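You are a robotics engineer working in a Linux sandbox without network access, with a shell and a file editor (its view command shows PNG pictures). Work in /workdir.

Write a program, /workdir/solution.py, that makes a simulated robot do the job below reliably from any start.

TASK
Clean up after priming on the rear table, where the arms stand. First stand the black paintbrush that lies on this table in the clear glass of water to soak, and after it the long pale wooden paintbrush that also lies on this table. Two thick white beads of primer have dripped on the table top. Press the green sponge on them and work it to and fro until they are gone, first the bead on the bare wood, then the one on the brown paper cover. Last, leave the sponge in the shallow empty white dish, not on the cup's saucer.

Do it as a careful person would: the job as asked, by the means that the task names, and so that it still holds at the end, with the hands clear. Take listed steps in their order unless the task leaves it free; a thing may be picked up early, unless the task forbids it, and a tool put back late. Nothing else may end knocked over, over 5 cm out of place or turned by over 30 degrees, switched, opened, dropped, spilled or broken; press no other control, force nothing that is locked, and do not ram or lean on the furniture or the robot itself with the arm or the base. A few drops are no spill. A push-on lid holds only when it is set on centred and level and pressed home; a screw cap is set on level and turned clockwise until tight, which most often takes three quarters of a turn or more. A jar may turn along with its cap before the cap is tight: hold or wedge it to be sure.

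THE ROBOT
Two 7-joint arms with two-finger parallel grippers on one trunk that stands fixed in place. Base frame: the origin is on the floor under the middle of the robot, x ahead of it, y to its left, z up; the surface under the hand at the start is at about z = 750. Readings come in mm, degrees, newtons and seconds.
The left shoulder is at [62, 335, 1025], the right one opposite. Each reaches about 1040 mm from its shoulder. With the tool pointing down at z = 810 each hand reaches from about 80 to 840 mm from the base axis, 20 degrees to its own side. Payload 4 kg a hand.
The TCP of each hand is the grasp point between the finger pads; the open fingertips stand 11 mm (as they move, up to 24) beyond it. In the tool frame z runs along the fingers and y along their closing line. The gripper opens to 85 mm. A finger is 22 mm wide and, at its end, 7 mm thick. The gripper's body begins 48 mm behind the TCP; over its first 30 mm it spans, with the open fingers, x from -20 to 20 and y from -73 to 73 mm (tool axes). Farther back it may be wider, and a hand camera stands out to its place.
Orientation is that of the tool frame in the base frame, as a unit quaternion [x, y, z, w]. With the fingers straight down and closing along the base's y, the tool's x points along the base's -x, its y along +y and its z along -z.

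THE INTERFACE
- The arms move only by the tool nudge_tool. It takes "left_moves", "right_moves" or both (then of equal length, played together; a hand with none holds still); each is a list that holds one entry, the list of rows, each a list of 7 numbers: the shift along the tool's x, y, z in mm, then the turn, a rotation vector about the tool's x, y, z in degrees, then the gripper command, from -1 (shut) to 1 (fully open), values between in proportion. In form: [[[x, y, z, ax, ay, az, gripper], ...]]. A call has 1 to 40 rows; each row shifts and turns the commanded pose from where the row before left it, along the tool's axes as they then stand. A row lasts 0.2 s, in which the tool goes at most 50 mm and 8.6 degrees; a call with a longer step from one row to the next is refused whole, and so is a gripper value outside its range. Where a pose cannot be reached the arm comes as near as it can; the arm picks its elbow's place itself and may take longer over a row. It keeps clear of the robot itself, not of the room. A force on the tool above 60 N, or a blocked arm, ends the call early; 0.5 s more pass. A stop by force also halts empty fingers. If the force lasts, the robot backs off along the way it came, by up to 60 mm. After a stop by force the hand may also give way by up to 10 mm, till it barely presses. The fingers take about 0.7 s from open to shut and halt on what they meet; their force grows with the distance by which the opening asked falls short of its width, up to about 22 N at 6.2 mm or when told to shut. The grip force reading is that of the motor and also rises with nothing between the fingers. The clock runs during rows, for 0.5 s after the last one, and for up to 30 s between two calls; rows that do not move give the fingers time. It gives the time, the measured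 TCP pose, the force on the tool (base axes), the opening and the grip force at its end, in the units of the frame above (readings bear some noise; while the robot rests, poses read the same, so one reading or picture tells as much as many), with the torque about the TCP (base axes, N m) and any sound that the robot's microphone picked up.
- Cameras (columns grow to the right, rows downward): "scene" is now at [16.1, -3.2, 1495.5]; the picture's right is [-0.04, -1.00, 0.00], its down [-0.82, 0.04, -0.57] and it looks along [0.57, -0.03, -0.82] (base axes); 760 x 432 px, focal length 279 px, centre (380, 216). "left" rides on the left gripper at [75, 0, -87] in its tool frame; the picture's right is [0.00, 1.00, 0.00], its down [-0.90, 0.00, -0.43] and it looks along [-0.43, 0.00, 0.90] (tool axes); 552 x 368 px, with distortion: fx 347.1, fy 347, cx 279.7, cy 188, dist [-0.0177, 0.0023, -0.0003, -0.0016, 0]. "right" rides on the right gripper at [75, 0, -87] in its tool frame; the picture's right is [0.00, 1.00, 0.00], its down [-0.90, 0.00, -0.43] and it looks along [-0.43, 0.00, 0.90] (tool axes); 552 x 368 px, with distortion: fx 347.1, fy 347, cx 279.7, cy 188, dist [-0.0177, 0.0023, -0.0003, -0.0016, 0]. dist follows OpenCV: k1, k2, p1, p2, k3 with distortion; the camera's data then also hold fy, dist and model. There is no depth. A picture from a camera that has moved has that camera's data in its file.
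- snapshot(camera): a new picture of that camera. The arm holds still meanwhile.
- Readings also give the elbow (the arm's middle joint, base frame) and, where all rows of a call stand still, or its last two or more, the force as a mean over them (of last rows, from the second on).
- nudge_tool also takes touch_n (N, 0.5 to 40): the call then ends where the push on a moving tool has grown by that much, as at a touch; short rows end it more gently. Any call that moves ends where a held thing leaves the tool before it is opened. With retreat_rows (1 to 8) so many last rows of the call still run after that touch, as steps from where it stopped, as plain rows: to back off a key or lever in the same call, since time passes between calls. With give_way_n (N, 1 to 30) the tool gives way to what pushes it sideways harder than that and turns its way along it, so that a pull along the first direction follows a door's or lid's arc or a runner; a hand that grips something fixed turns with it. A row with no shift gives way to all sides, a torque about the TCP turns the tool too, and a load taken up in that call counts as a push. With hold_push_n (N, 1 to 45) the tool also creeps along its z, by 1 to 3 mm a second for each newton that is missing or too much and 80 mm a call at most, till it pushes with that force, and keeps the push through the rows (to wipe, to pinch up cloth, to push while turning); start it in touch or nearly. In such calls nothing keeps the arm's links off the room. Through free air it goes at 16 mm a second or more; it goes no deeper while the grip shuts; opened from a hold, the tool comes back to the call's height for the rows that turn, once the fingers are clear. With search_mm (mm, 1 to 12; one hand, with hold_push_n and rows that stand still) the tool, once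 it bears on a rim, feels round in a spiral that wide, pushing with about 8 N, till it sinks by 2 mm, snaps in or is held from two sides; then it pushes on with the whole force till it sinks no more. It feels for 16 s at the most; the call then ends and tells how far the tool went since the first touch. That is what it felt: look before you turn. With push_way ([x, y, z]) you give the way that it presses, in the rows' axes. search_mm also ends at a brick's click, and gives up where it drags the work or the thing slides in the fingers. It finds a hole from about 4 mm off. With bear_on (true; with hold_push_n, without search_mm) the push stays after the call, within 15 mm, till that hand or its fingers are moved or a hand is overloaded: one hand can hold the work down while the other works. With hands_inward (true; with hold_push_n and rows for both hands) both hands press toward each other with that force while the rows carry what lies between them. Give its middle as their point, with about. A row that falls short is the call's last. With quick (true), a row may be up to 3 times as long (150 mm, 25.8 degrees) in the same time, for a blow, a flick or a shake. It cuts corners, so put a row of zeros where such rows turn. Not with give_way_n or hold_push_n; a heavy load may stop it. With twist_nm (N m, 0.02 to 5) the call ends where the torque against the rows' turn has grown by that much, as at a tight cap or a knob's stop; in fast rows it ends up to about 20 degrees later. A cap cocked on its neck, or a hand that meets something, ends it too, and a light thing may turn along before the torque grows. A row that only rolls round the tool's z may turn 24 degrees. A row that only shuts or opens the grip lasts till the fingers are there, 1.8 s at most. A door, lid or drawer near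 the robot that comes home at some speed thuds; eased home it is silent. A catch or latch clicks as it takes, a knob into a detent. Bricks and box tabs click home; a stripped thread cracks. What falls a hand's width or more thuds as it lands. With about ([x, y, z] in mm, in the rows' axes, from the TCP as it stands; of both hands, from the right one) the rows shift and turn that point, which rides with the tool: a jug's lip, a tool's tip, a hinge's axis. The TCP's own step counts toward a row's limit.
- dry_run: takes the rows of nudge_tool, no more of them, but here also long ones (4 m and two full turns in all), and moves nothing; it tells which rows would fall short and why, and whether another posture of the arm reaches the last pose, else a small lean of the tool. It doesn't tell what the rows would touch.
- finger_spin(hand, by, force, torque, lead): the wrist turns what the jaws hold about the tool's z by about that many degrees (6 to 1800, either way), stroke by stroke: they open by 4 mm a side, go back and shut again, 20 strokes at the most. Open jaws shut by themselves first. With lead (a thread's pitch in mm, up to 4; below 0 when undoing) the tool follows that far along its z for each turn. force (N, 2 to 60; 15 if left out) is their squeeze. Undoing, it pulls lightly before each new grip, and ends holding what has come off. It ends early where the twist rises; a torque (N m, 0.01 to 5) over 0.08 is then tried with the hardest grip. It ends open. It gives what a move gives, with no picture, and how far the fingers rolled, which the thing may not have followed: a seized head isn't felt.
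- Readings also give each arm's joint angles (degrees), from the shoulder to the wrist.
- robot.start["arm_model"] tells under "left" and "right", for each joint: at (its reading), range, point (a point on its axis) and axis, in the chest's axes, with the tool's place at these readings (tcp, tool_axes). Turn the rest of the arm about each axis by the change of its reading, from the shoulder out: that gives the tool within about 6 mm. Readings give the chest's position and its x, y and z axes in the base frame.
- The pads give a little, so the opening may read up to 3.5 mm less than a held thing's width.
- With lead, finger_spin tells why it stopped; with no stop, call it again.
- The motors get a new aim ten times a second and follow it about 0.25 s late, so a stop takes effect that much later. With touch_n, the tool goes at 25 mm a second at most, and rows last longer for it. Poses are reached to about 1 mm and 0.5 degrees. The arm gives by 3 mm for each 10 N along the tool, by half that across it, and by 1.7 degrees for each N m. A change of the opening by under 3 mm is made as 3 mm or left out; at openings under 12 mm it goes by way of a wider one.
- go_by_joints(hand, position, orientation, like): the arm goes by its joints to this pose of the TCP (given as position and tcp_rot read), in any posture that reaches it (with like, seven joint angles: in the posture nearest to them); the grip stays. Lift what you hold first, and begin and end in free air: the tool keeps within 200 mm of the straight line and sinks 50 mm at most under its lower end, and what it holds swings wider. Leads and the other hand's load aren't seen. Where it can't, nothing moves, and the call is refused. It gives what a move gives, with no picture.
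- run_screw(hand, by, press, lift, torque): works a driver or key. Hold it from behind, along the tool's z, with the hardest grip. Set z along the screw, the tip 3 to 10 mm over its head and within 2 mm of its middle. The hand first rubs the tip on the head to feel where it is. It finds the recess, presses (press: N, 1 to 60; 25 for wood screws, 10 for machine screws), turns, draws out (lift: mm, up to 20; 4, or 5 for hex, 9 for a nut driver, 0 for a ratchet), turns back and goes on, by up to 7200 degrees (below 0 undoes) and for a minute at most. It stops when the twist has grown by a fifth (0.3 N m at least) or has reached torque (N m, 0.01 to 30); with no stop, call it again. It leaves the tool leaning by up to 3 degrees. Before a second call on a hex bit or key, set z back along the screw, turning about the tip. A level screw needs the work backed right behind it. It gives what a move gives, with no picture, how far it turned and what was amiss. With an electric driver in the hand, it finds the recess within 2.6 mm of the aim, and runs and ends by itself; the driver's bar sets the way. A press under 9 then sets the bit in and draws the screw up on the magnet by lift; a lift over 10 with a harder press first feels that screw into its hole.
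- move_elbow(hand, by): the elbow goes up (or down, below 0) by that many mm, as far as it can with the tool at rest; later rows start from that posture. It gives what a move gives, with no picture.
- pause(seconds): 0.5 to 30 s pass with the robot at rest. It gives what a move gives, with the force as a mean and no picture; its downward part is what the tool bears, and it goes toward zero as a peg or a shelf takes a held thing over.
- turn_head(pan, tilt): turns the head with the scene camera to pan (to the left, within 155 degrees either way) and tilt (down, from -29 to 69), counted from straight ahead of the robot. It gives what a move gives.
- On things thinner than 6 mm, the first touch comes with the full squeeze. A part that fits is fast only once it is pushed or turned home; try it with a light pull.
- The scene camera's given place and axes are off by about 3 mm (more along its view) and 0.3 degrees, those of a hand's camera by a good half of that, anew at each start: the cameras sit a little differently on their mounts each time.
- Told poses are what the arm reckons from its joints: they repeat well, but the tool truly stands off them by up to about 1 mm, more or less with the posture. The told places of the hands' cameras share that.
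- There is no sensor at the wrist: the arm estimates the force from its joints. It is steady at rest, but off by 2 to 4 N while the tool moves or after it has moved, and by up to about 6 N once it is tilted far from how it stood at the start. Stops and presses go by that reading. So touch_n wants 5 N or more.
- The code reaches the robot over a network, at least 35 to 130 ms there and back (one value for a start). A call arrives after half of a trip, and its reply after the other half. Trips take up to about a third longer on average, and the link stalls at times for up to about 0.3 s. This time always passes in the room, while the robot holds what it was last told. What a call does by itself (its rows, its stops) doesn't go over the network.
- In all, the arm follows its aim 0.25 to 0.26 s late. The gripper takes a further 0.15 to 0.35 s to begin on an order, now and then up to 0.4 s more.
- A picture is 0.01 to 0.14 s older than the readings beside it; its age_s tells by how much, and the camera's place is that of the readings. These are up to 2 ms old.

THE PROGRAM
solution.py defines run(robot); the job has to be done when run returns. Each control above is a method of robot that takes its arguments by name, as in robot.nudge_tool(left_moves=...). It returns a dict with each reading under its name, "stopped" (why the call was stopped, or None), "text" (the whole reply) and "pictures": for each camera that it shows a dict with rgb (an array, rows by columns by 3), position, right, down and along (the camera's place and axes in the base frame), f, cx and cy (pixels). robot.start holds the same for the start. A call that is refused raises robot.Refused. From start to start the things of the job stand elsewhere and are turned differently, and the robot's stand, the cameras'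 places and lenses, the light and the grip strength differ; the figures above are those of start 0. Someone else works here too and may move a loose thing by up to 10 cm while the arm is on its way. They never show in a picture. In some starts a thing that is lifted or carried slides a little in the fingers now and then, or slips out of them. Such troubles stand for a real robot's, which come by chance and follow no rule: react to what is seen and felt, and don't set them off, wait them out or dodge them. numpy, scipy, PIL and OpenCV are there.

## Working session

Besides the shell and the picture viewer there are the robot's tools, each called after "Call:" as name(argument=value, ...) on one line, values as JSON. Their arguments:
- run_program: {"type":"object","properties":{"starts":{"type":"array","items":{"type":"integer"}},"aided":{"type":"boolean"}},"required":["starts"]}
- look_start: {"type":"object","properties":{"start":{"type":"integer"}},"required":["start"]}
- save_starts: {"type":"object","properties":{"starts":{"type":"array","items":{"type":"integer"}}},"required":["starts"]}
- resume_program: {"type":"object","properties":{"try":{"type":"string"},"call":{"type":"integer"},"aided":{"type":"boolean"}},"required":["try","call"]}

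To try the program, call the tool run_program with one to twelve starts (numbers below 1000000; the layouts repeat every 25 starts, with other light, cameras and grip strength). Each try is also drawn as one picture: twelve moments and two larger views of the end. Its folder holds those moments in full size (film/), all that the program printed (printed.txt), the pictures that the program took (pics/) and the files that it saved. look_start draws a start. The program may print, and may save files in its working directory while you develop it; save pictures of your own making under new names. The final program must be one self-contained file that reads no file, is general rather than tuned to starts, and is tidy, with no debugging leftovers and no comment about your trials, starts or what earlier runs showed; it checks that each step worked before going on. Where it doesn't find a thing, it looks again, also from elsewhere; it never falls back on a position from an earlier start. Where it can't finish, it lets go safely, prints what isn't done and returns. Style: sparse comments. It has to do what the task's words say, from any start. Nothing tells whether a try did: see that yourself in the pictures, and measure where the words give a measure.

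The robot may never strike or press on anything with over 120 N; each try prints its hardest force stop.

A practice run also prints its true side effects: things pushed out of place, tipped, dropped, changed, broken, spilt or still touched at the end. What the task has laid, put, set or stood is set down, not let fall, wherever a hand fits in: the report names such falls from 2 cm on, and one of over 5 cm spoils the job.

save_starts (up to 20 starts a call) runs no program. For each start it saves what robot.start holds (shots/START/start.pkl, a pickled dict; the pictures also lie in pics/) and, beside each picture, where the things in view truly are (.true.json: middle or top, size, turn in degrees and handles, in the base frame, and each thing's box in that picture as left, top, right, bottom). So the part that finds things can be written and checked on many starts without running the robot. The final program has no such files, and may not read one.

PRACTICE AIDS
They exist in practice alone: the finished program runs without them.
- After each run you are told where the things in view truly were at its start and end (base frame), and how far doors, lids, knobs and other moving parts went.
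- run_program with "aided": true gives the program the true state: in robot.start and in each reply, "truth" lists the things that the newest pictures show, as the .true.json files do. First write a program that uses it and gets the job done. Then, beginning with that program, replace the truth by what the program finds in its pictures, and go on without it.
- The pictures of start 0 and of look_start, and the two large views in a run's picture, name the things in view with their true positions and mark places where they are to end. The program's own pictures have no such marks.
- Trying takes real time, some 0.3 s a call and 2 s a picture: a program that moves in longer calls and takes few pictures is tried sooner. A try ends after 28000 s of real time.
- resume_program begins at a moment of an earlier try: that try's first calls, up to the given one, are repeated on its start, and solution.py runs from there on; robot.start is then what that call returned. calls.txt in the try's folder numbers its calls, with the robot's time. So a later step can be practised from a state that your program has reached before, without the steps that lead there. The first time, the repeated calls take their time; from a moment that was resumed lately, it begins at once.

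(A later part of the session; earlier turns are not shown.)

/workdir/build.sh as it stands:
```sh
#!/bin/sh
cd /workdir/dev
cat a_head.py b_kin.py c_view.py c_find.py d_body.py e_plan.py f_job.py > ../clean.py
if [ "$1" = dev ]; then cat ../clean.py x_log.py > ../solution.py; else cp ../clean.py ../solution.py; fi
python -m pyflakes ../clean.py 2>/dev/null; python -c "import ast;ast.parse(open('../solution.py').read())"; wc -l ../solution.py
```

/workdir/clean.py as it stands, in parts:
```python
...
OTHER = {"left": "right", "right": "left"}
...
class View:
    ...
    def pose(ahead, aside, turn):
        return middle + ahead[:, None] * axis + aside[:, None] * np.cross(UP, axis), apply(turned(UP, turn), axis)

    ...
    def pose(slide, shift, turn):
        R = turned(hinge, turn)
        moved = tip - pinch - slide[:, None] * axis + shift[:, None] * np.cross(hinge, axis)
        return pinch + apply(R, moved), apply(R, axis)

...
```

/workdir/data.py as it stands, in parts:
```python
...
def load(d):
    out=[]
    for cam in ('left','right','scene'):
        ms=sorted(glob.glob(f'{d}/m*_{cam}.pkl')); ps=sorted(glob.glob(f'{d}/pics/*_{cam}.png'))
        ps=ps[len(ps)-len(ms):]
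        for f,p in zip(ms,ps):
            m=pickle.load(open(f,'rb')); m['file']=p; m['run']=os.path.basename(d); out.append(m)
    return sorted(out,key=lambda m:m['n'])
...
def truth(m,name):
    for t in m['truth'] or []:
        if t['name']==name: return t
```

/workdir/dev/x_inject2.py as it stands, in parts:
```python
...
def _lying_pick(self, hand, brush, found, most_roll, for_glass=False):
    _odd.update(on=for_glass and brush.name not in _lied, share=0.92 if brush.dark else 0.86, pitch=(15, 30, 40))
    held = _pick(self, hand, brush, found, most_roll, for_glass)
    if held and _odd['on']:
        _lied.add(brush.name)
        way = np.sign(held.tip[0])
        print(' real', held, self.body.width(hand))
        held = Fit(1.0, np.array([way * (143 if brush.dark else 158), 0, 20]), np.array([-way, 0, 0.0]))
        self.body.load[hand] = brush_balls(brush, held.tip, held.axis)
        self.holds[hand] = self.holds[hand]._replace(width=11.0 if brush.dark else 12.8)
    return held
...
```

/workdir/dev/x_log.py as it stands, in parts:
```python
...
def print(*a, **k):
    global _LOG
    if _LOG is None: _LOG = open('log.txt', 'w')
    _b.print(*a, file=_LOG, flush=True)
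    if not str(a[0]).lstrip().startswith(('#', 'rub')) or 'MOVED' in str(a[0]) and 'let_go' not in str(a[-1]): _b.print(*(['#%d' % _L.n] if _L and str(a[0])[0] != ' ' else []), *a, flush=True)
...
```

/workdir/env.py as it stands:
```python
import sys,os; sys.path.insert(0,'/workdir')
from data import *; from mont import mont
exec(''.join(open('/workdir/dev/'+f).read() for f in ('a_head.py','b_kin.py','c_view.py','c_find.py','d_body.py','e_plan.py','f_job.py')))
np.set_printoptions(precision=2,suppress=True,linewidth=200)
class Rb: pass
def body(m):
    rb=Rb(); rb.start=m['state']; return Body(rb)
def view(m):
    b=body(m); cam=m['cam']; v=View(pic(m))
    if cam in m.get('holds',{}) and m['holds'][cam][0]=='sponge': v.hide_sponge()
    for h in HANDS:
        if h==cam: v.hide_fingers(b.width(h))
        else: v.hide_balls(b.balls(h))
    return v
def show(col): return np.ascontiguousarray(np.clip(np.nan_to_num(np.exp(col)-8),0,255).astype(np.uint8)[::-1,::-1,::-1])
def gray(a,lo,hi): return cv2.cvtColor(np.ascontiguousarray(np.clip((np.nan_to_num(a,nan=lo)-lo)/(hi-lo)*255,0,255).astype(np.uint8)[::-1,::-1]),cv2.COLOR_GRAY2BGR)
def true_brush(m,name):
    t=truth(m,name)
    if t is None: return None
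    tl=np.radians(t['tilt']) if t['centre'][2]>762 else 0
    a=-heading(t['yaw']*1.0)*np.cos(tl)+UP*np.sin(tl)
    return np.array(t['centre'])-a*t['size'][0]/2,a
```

View /workdir/runs/023_start11/film.png

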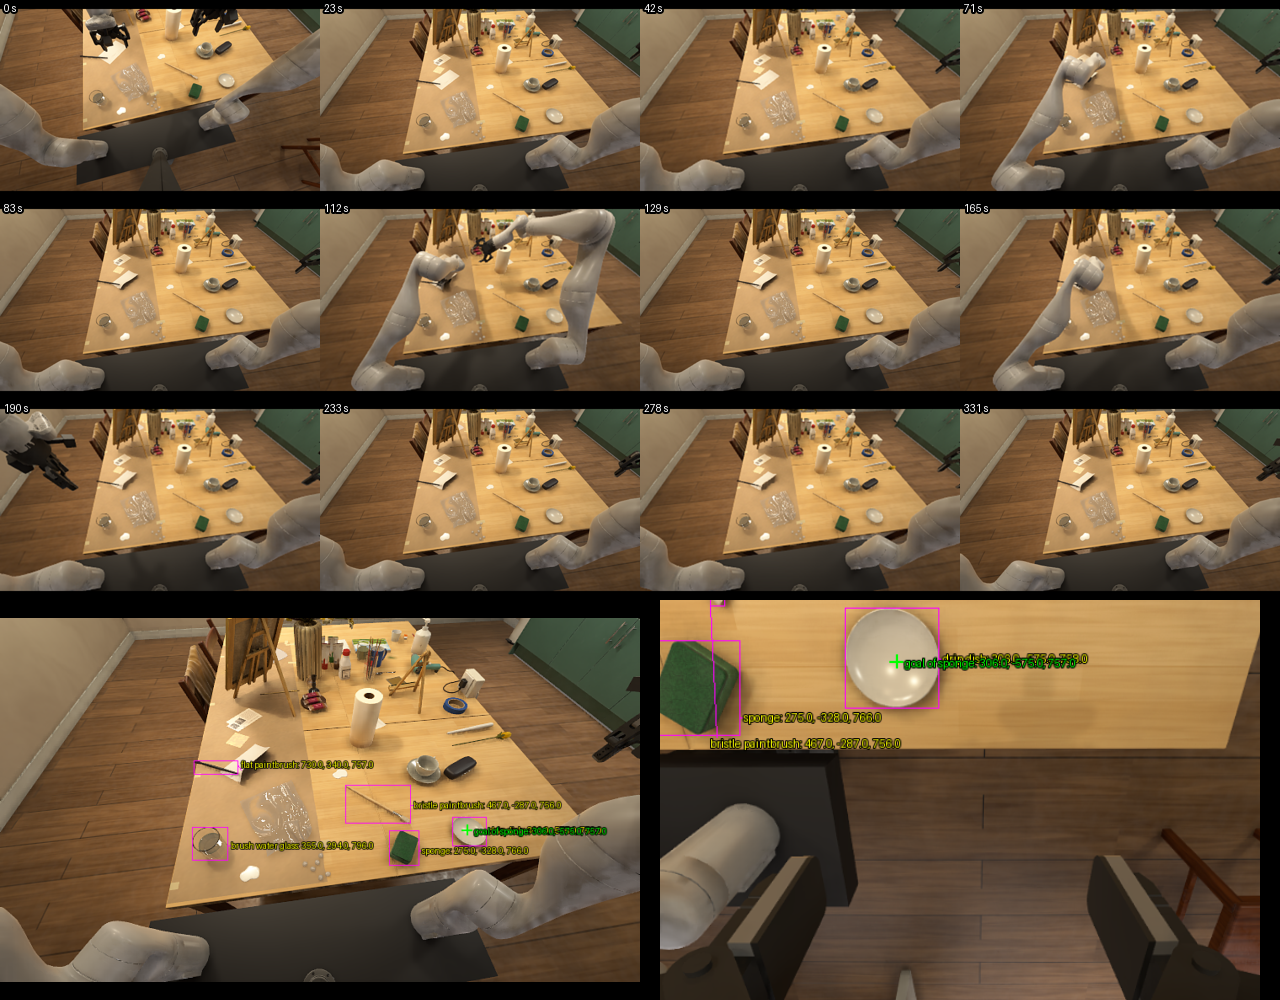

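```bash
cd /workdir && python - <<'E'
from env import *
import glob
for d in sorted(glob.glob('runs/00[5-9]*')+glob.glob('runs/01[0134]*')+glob.glob('runs/023*')):
    if not os.path.exists(d+'/log.txt'): continue
    M=load(d)
    pin=[m for m in M if m['tag'].startswith('check_pinch')]
    for name in ('pencil sketch','plastic wrapping film'):
      sk=[(m['n'],truth(m,name)) for m in M if truth(m,name)]
      for m in pin:
        p,R=body(m).pose(OTHER[m['cam']]); q=p+24*R[:,2]
        b=[t for n,t in sk if n<m['n']]; a=[t for n,t in sk if n>m['n']]
        if not b: continue
        t0=b[-1]; key=[k for k in t0 if 'corner' in k][0]
        C=np.ascontiguousarray(np.array(t0[key],np.float32)[:,:2])
        dist=cv2.pointPolygonTest(C,(float(q[0]),float(q[1])),True)
        if dist>-20: print(d,m['n'],name[:8],'inside by %.0f'%dist,'F',m['state'][OTHER[m['cam']]+'_ft_force'],'tipz %.1f'%q[2],t0['centre'],a and a[0]['centre'],a and np.abs(np.array(a[0][key])-t0[key]).max(0))
E
grep -h "feel \[pick\]" runs/014*/log.txt | head -30
```

```text
runs/011_start61 32 pencil s inside by -0 F [0.2, -0.8, -0.5] tipz 751.3 [770.0, 190.0, 750.0] [767.0, 191.0, 750.0] [5. 4. 0.]
runs/013_start18 51 plastic  inside by -19 F [0.9, -0.5, 0.6] tipz 753.4 [546.0, -15.0, 754.0] [546.0, -16.0, 754.0] [0. 0. 1.]
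runs/014_start47 32 pencil s inside by -18 F [-0.7, -0.6, 0.5] tipz 752.7 [870.0, 140.0, 750.0] [870.0, 140.0, 750.0] [0. 1. 0.]
runs/023_start11 33 pencil s inside by 27 F [-0.4, 1.8, 6.2] tipz 758.1 [770.0, 190.0, 750.0] [762.0, 195.0, 757.0] [18. 12. 24.]
runs/023_start11 61 pencil s inside by 27 F [-0.2, 1.1, 6.3] tipz 758.2 [762.0, 195.0, 757.0] [755.0, 200.0, 759.0] [10.  7.  6.]
runs/023_start11 89 pencil s inside by 26 F [0.3, 2.7, 6.0] tipz 757.9 [755.0, 200.0, 759.0] [762.0, 199.0, 759.0] [12.  8.  8.]
runs/023_start11 118 pencil s inside by 23 F [-0.6, 2.0, 5.2] tipz 758.1 [762.0, 199.0, 759.0] [761.0, 197.0, 759.0] [4. 5. 2.]
runs/023_start11 146 pencil s inside by 24 F [-0.8, 2.3, 7.5] tipz 757.8 [761.0, 197.0, 759.0] [748.0, 201.0, 760.0] [17. 10.  6.]
runs/023_start11 175 pencil s inside by 26 F [0.4, 1.9, 5.0] tipz 758.0 [748.0, 201.0, 760.0] [] []
runs/023_start2 32 pencil s inside by 2 F [-1.6, -0.5, -1.4] tipz 759.3 [870.0, 290.0, 750.0] [870.0, 290.0, 750.0] [0. 0. 0.]
runs/023_start2 60 pencil s inside by 5 F [-0.2, -0.4, 1.1] tipz 759.0 [870.0, 290.0, 750.0] [870.0, 291.0, 750.0] [3. 4. 0.]
runs/023_start2 88 pencil s inside by 5 F [-0.2, 0.2, -0.1] tipz 758.7 [870.0, 291.0, 750.0] [870.0, 291.0, 750.0] [0. 0. 0.]
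runs/023_start2 167 pencil s inside by 13 F [-0.1, 0.9, 2.2] tipz 755.4 [868.0, 292.0, 750.0] [] []
runs/023_start6 33 pencil s inside by 5 F [2.0, -2.0, -0.3] tipz 758.3 [820.0, 139.0, 750.0] [814.0, 151.0, 750.0] [20. 26.  0.]
runs/023_start6 61 pencil s inside by 1 F [1.0, 0.0, 2.1] tipz 753.9 [814.0, 151.0, 750.0] [814.0, 150.0, 750.0] [3. 4. 0.]
runs/023_start6 90 pencil s inside by 3 F [2.0, -2.1, 1.3] tipz 757.6 [814.0, 150.0, 750.0] [823.0, 145.0, 750.0] [15. 11.  0.]
runs/023_start6 119 pencil s inside by 4 F [2.3, -0.3, -0.8] tipz 757.1 [823.0, 145.0, 750.0] [817.0, 147.0, 750.0] [7. 3. 0.]
runs/023_start6 147 pencil s inside by 1 F [2.1, -1.8, 1.5] tipz 757.7 [817.0, 147.0, 750.0] [810.0, 145.0, 750.0] [11.  4.  0.]
runs/023_start6 175 pencil s inside by 3 F [2.2, -1.1, 0.5] tipz 758.0 [810.0, 145.0, 750.0] [] []
#28 t=56 feel [pick] left 3.9 F [-2.5, 0.0, 3.2] 
#65 t=127 feel [pick] left 4.2 F [-1.5, 1.5, 0.2] touch
#30 t=57 feel [pick] left 4.4 F [-1.6, 0.5, 2.7] touch
#69 t=138 feel [pick] left 4.3 F [-3.1, 0.9, 1.0] touch
#28 t=48 feel [pick] left 4.2 F [-1.1, -1.1, -0.8] touch
#65 t=127 feel [pick] left 4.1 F [-1.7, -0.8, 1.5] touch
#32 t=73 feel [pick] left 3.0 F [0.1, 1.0, 0.4] touch
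#69 t=148 feel [pick] left 3.2 F [1.2, 0.1, 1.6] touch
#31 t=68 feel [pick] left 4.4 F [0.5, 0.0, -1.0] touch
#69 t=150 feel [pick] left 4.2 F [1.7, -0.3, -2.2] touch
#30 t=53 feel [pick] left 4.7 F [2.0, -0.8, 3.1] touch
#67 t=122 feel [pick] left 4.5 F [2.0, -0.1, 2.6] touch
#29 t=60 feel [pick] left 4.4 F [-0.9, 1.0, 2.2] touch
#67 t=133 feel [pick] left 4.0 F [-1.6, -0.5, -0.2] touch
#28 t=55 feel [pick] left 4.1 F [0.5, 0.0, 2.1] touch
#66 t=135 feel [pick] left 3.9 F [-0.6, -1.7, 2.1] touch
#28 t=53 feel [pick] left 4.0 F [0.0, -0.1, 0.1] touch
#65 t=130 feel [pick] left 4.2 F [-0.5, 0.3, 0.1] touch
#30 t=58 feel [pick] left 4.5 F [0.7, 0.0, 0.5] touch
#68 t=140 feel [pick] left 4.2 F [-0.5, -0.6, 0.3] touch
#31 t=70 feel [pick] left 4.2 F [-1.2, -0.9, 3.3] 
#69 t=151 feel [pick] left 3.9 F [-0.8, 0.2, 2.7] touch
#31 t=66 feel [pick] left 4.0 F [-0.4, -0.4, 2.9] touch
#69 t=140 feel [pick] left 4.3 F [-0.8, 1.1, 1.2] touch
```

```bash
cd /workdir && sed -i 's/held = _pick(self, hand, brush, found, most_roll, for_glass)/held = _pick(self, hand, brush, found, most_roll, for_glass=for_glass)/' dev/x_inject2.py && ./build.sh dev; cat dev/x_inject2.py >> solution.py
```

```text
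1602 ../solution.py
```

Call:
run_program(starts=[0,1,3,5,7,9], aided=true)

```text
start 0: the program ran to its end; ended at 273 s after 141 calls; force stops 0; side effects: none; picture: runs/024_start0/film.png
truly, at the start (base frame, mm): flat paintbrush middle [673.0, 10.0, 755.0], turned 95.0 degrees; brush water glass middle [541.0, 286.0, 796.0], turned -149.0 degrees; bristle paintbrush middle [598.0, -395.0, 756.0], turned 9.0 degrees; sponge middle [496.0, -214.0, 766.0]; drip dish middle [302.0, -251.0, 758.0], turned -109.0 degrees; glass pebble middle [319.0, -61.0, 753.0], turned 90.0 degrees; plastic wrapping film middle [458.0, 80.0, 754.0], its own corners [[620.0, 26.0, 758.0], [542.0, 230.0, 754.0], [304.0, 124.0, 762.0], [375.0, -29.0, 782.0]], 90% lying open
truly, at the end (base frame, mm): flat paintbrush middle [569.0, 265.0, 850.0], turned 137.0 degrees; brush water glass middle [541.0, 286.0, 796.0], turned -149.0 degrees; bristle paintbrush middle [514.0, 329.0, 874.0], turned -65.0 degrees; sponge middle [496.0, -214.0, 766.0]; drip dish middle [302.0, -251.0, 758.0], turned -109.0 degrees
truly, parts that move: easel prop leg turns from 0 (shut) to 43 (open) degrees: 42.7 at the start, 42.7 to 42.7 on the way, 42.7 at the end; glasses case lid turns from 0 (shut) to 95 (open) degrees: -0 at the start, -0 to -0 on the way, -0 at the end
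#14 Done: find the two beads
 real Fit(score=np.float64(0.6786191613322848), tip=array([154.7,  -2.2, 156.2]), axis=array([-0.8,  0. , -0.6])) 7.9
#63 Done: stand the black brush in the glass
 real Fit(score=np.float64(0.6755709320409191), tip=array([225.8,   1.3,  82.3]), axis=array([-1. , -0. , -0.3])) 10.6
#84 Trouble: what was held slipped out of the fingers
#133 Done: stand the pale brush in the glass
#133 Done: wipe the bead off the wood
#133 Done: wipe the bead off the paper
#133 Done: leave the sponge in the dish
#141 Done: check the brushes and clear the hands
#141 time 273.3 calls 141

start 1: the program ran to its end; ended at 406 s after 204 calls; force stops 0; side effects: none; picture: runs/024_start1/film.png
truly, at the start (base frame, mm): flat paintbrush middle [763.0, 272.0, 755.0], turned 39.0 degrees; brush water glass middle [579.0, 230.0, 796.0], turned 173.0 degrees; bristle paintbrush middle [651.0, -361.0, 756.0], turned -179.0 degrees; sponge middle [598.0, -169.0, 766.0]; drip dish middle [367.0, -401.0, 758.0], turned 162.0 degrees; glass pebble middle [326.0, -115.0, 753.0], turned -110.0 degrees
truly, at the end (base frame, mm): flat paintbrush middle [550.0, 241.0, 850.0], turned -110.0 degrees; brush water glass middle [535.0, 209.0, 796.0], turned 143.0 degrees; bristle paintbrush middle [525.0, 160.0, 874.0], turned 87.0 degrees; sponge middle [598.0, -169.0, 766.0]; drip dish middle [367.0, -401.0, 758.0], turned 162.0 degrees
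truly, parts that move: glasses case lid turns from 0 (shut) to 95 (open) degrees: -0 at the start, -0 to -0 on the way, -0 at the end
#14 Done: find the two beads
 real Fit(score=np.float64(0.6886780934291892), tip=array([192.5,   0.1,  73.5]), axis=array([-1. , -0. , -0.3])) 8.4
  #37 MOVED brush water glass [579.0, 230.0, 796.0] -> [535.0, 210.0, 796.0] 173.0 143.0 carry stand:black
#60 Done: stand the black brush in the glass
#75 Trouble: what was held slipped out of the fingers
  #99 MOVED bristle paintbrush [645.0, -364.0, 756.0] -> [578.0, -438.0, 756.0] -179.0 -177.0 pick:pale bring_nearer:pale
#102 Trouble: the fingers missed the pale brush: they read 0.0 mm
 real Fit(score=np.float64(0.9005078065026666), tip=array([-226.3,   -0. ,   81.8]), axis=array([ 1. , -0. , -0.3])) 10.4
#196 Done: stand the pale brush in the glass
#196 Done: wipe the bead off the wood
#196 Done: wipe the bead off the paper
#196 Done: leave the sponge in the dish
#204 Done: check the brushes and clear the hands
#204 time 405.8 calls 204

start 3: the program ran to its end; ended at 1142 s after 646 calls; force stops 0; side effects: bristle brush is still touched; picture: runs/024_start3/film.png
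truly, at the start (base frame, mm): flat paintbrush middle [680.0, 11.0, 755.0], turned 100.0 degrees; brush water glass middle [437.0, 316.0, 796.0], turned 124.0 degrees; bristle paintbrush middle [581.0, -402.0, 756.0], turned 19.0 degrees; sponge middle [231.0, -236.0, 766.0]; drip dish middle [436.0, -609.0, 758.0], turned 154.0 degrees; plastic wrapping film middle [458.0, 30.0, 754.0], its own corners [[620.0, -24.0, 758.0], [542.0, 180.0, 754.0], [304.0, 74.0, 762.0], [375.0, -79.0, 782.0]], 90% lying open; pencil sketch middle [770.0, 140.0, 750.0], its own corners [[889.0, 106.0, 750.0], [747.0, 261.0, 750.0], [651.0, 173.0, 750.0], [793.0, 18.0, 750.0]], 100% lying open; coffee cup middle [598.0, -583.0, 783.0], turned -55.0 degrees; kitchen roll middle [819.0, -361.0, 862.0], turned 90.0 degrees
truly, at the end (base frame, mm): flat paintbrush middle [459.0, 288.0, 849.0], turned 131.0 degrees; brush water glass middle [437.0, 316.0, 796.0], turned 124.0 degrees; bristle paintbrush middle [350.0, 315.0, 1020.0], turned 14.0 degrees; sponge middle [231.0, -236.0, 766.0]
truly, parts that move: easel prop leg turns from 0 (shut) to 43 (open) degrees: 42.7 at the start, 42.7 to 42.7 on the way, 42.7 at the end; glasses case lid turns from 0 (shut) to 95 (open) degrees: -0 at the start, -0 to -0 on the way, -0 at the end; small easel prop leg turns from 0 (shut) to 39 (open) degrees: 38.9 at the start, 38.9 to 38.9 on the way, 38.9 at the end
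#14 Done: find the two beads
 real Fit(score=np.float64(0.6664909397562345), tip=array([154. ,  -1.1, 155.7]), axis=array([-0.8,  0. , -0.6])) 8.4
#68 Done: stand the black brush in the glass
 real Fit(score=np.float64(0.8004845827881925), tip=array([-202.8,   -0.1,  141. ]), axis=array([ 0.9, -0. , -0.5])) 9.9
#131 Trouble: the pale brush found no way into the glass
#135 Trouble while letting go: no place was found to lay the pale brush down
#137 Trouble while letting go: no place was found to lay the pale brush down
#139 Trouble while letting go: no place was found to lay the pale brush down
#236 Trouble: the pale brush was not found
#242 Trouble while letting go: no place was found to lay the pale brush down
#244 Trouble while letting go: no place was found to lay the pale brush down
#246 Trouble while letting go: no place was found to lay the pale brush down
#359 Trouble: the pale brush was not found
#365 Trouble while letting go: no place was found to lay the pale brush down
#367 Trouble while letting go: no place was found to lay the pale brush down
#369 Trouble while letting go: no place was found to lay the pale brush down
#454 Trouble: the pale brush was not found
#456 Trouble while letting go: no place was found to lay the pale brush down
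#458 Trouble while letting go: no place was found to lay the pale brush down
#460 Trouble while letting go: no place was found to lay the pale brush down
#552 Trouble: the pale brush was not found
#554 Trouble while letting go: no place was found to lay the pale brush down
#556 Trouble while letting go: no place was found to lay the pale brush down
#558 Trouble while letting go: no place was found to lay the pale brush down
#640 Trouble: the pale brush was not found
#642 Trouble while letting go: no place was found to lay the pale brush down
#644 Trouble while letting go: no place was found to lay the pale brush down
#646 Trouble while letting go: no place was found to lay the pale brush down
#646 Not done: stand the pale brush in the glass; wipe the bead off the wood; wipe the bead off the paper; leave the sponge in the dish; check the brushes and clear the hands
#646 time 1141.9 calls 646

start 5: the program ran to its end; ended at 1252 s after 772 calls; force stops 0; side effects: bristle brush on the floor; bristle brush was dropped, not set down; picture: runs/024_start5/film.png
truly, at the start (base frame, mm): flat paintbrush middle [741.0, 406.0, 755.0], turned 17.0 degrees; brush water glass middle [440.0, 417.0, 796.0], turned 98.0 degrees; bristle paintbrush middle [640.0, -308.0, 756.0], turned 3.0 degrees; sponge middle [521.0, -203.0, 766.0]; drip dish middle [403.0, -382.0, 758.0], turned -13.0 degrees; plastic wrapping film middle [508.0, 180.0, 754.0], its own corners [[670.0, 126.0, 758.0], [592.0, 329.0, 754.0], [354.0, 224.0, 762.0], [425.0, 71.0, 782.0]], 90% lying open
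truly, at the end (base frame, mm): flat paintbrush middle [456.0, 450.0, 851.0], turned -104.0 degrees; brush water glass middle [442.0, 418.0, 796.0], turned 100.0 degrees; bristle paintbrush middle [570.0, 593.0, 6.0], turned 87.0 degrees; sponge middle [521.0, -203.0, 766.0]; drip dish middle [403.0, -382.0, 758.0], turned -13.0 degrees
truly, parts that move: glasses case lid turns from 0 (shut) to 95 (open) degrees: -0 at the start, -0 to -0 on the way, -0 at the end; easel prop leg turns from 0 (shut) to 43 (open) degrees: 42.7 at the start, 42.7 to 42.7 on the way, 42.7 at the end; small easel prop leg turns from 0 (shut) to 39 (open) degrees: 38.9 at the start, 38.9 to 38.9 on the way, 38.9 at the end
#14 Done: find the two beads
 real Fit(score=np.float64(0.7257401263341308), tip=array([153.9,  -0.4, 155.2]), axis=array([-0.8, -0. , -0.6])) 8.5
#70 Done: stand the black brush in the glass
 real Fit(score=np.float64(0.7135077257931898), tip=array([-225.9,   -1. ,   81.8]), axis=array([ 1. ,  0. , -0.3])) 10.5
#91 Trouble: what was held slipped out of the fingers
  #92 MOVED bristle paintbrush [518.0, 570.0, 509.0] -> [570.0, 593.0, 6.0] 94.0 87.0 recover
#222 Trouble: the pale brush was not found
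#364 Trouble: the pale brush was not found
#496 Trouble: the pale brush was not found
#638 Trouble: the pale brush was not found
#769 Trouble: the pale brush was not found
#772 Not done: stand the pale brush in the glass; wipe the bead off the wood; wipe the bead off the paper; leave the sponge in the dish; check the brushes and clear the hands
#772 time 1251.9 calls 772

start 7: the program ran to its end; ended at 249 s after 138 calls; force stops 0; side effects: none; picture: runs/024_start7/film.png
truly, at the start (base frame, mm): flat paintbrush middle [711.0, 377.0, 755.0], turned -46.0 degrees; brush water glass middle [381.0, 388.0, 796.0], turned -159.0 degrees; bristle paintbrush middle [570.0, -237.0, 756.0], turned 170.0 degrees; sponge middle [440.0, -118.0, 766.0]; drip dish middle [300.0, -435.0, 758.0], turned 176.0 degrees; plastic wrapping film middle [508.0, 130.0, 754.0], its own corners [[670.0, 76.0, 758.0], [592.0, 280.0, 754.0], [354.0, 174.0, 762.0], [425.0, 21.0, 782.0]], 90% lying open
truly, at the end (base frame, mm): flat paintbrush middle [354.0, 422.0, 850.0], turned -59.0 degrees; brush water glass middle [373.0, 393.0, 796.0], turned -143.0 degrees; bristle paintbrush middle [365.0, 444.0, 880.0], turned -69.0 degrees; sponge middle [440.0, -118.0, 766.0]; drip dish middle [300.0, -435.0, 758.0], turned 176.0 degrees
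truly, parts that move: glasses case lid turns from 0 (shut) to 95 (open) degrees: -0 at the start, -0 to -0 on the way, -0 at the end
#14 Done: find the two beads
 real Fit(score=np.float64(0.6266339970752597), tip=array([154.5,  -0.1, 155.5]), axis=array([-0.8, -0. , -0.6])) 8.3
#64 Done: stand the black brush in the glass
 real Fit(score=np.float64(0.6588702830662022), tip=array([226.8,  -0.3,  82.2]), axis=array([-1. ,  0. , -0.3])) 9.2
  #86 MOVED brush water glass [381.0, 388.0, 796.0] -> [373.0, 393.0, 796.0] -159.0 -143.0 carry stand:pale
#129 Done: stand the pale brush in the glass
#129 Done: wipe the bead off the wood
#129 Done: wipe the bead off the paper
#129 Done: leave the sponge in the dish
#138 Done: check the brushes and clear the hands
#138 time 248.8 calls 138

start 9: the program ran to its end; ended at 1003 s after 646 calls; force stops 0; side effects: black brush on the floor; picture: runs/024_start9/film.png
truly, at the start (base frame, mm): flat paintbrush middle [631.0, -157.0, 755.0], turned 5.0 degrees; brush water glass middle [675.0, 264.0, 796.0], turned -136.0 degrees; bristle paintbrush middle [608.0, -431.0, 756.0], turned 12.0 degrees; sponge middle [372.0, -309.0, 766.0]; drip dish middle [476.0, -593.0, 758.0], turned 73.0 degrees; plastic wrapping film middle [558.0, -20.0, 754.0], its own corners [[720.0, -74.0, 758.0], [642.0, 129.0, 754.0], [404.0, 24.0, 762.0], [475.0, -129.0, 782.0]], 90% lying open
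truly, at the end (base frame, mm): flat paintbrush middle [832.0, 92.0, 5.0], turned 118.0 degrees; brush water glass middle [676.0, 263.0, 796.0], turned -136.0 degrees; bristle paintbrush middle [608.0, -431.0, 756.0], turned 12.0 degrees; sponge middle [372.0, -309.0, 766.0]; drip dish middle [476.0, -593.0, 758.0], turned 73.0 degrees
truly, parts that move: glasses case lid turns from 0 (shut) to 95 (open) degrees: -0 at the start, -0 to -0 on the way, -0 at the end; small easel prop leg turns from 0 (shut) to 39 (open) degrees: 38.9 at the start, 38.9 to 38.9 on the way, 38.9 at the end
#14 Done: find the two beads
 real Fit(score=np.float64(0.6954986878619012), tip=array([-173.5,    0.6,  124.9]), axis=array([ 0.9, -0. , -0.5])) 8.3
#40 Trouble: what was held slipped out of the fingers
  #41 MOVED flat paintbrush [871.0, 437.0, 87.0] -> [832.0, 92.0, 5.0] 96.0 118.0 recover
#162 Trouble: the black brush was not found
#290 Trouble: the black brush was not found
#407 Trouble: the black brush was not found
#527 Trouble: the black brush was not found
#641 Trouble: the black brush was not found
#646 Not done: stand the black brush in the glass; stand the pale brush in the glass; wipe the bead off the wood; wipe the bead off the paper; leave the sponge in the dish; check the brushes and clear the hands
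#646 time 1003.0 calls 646
```

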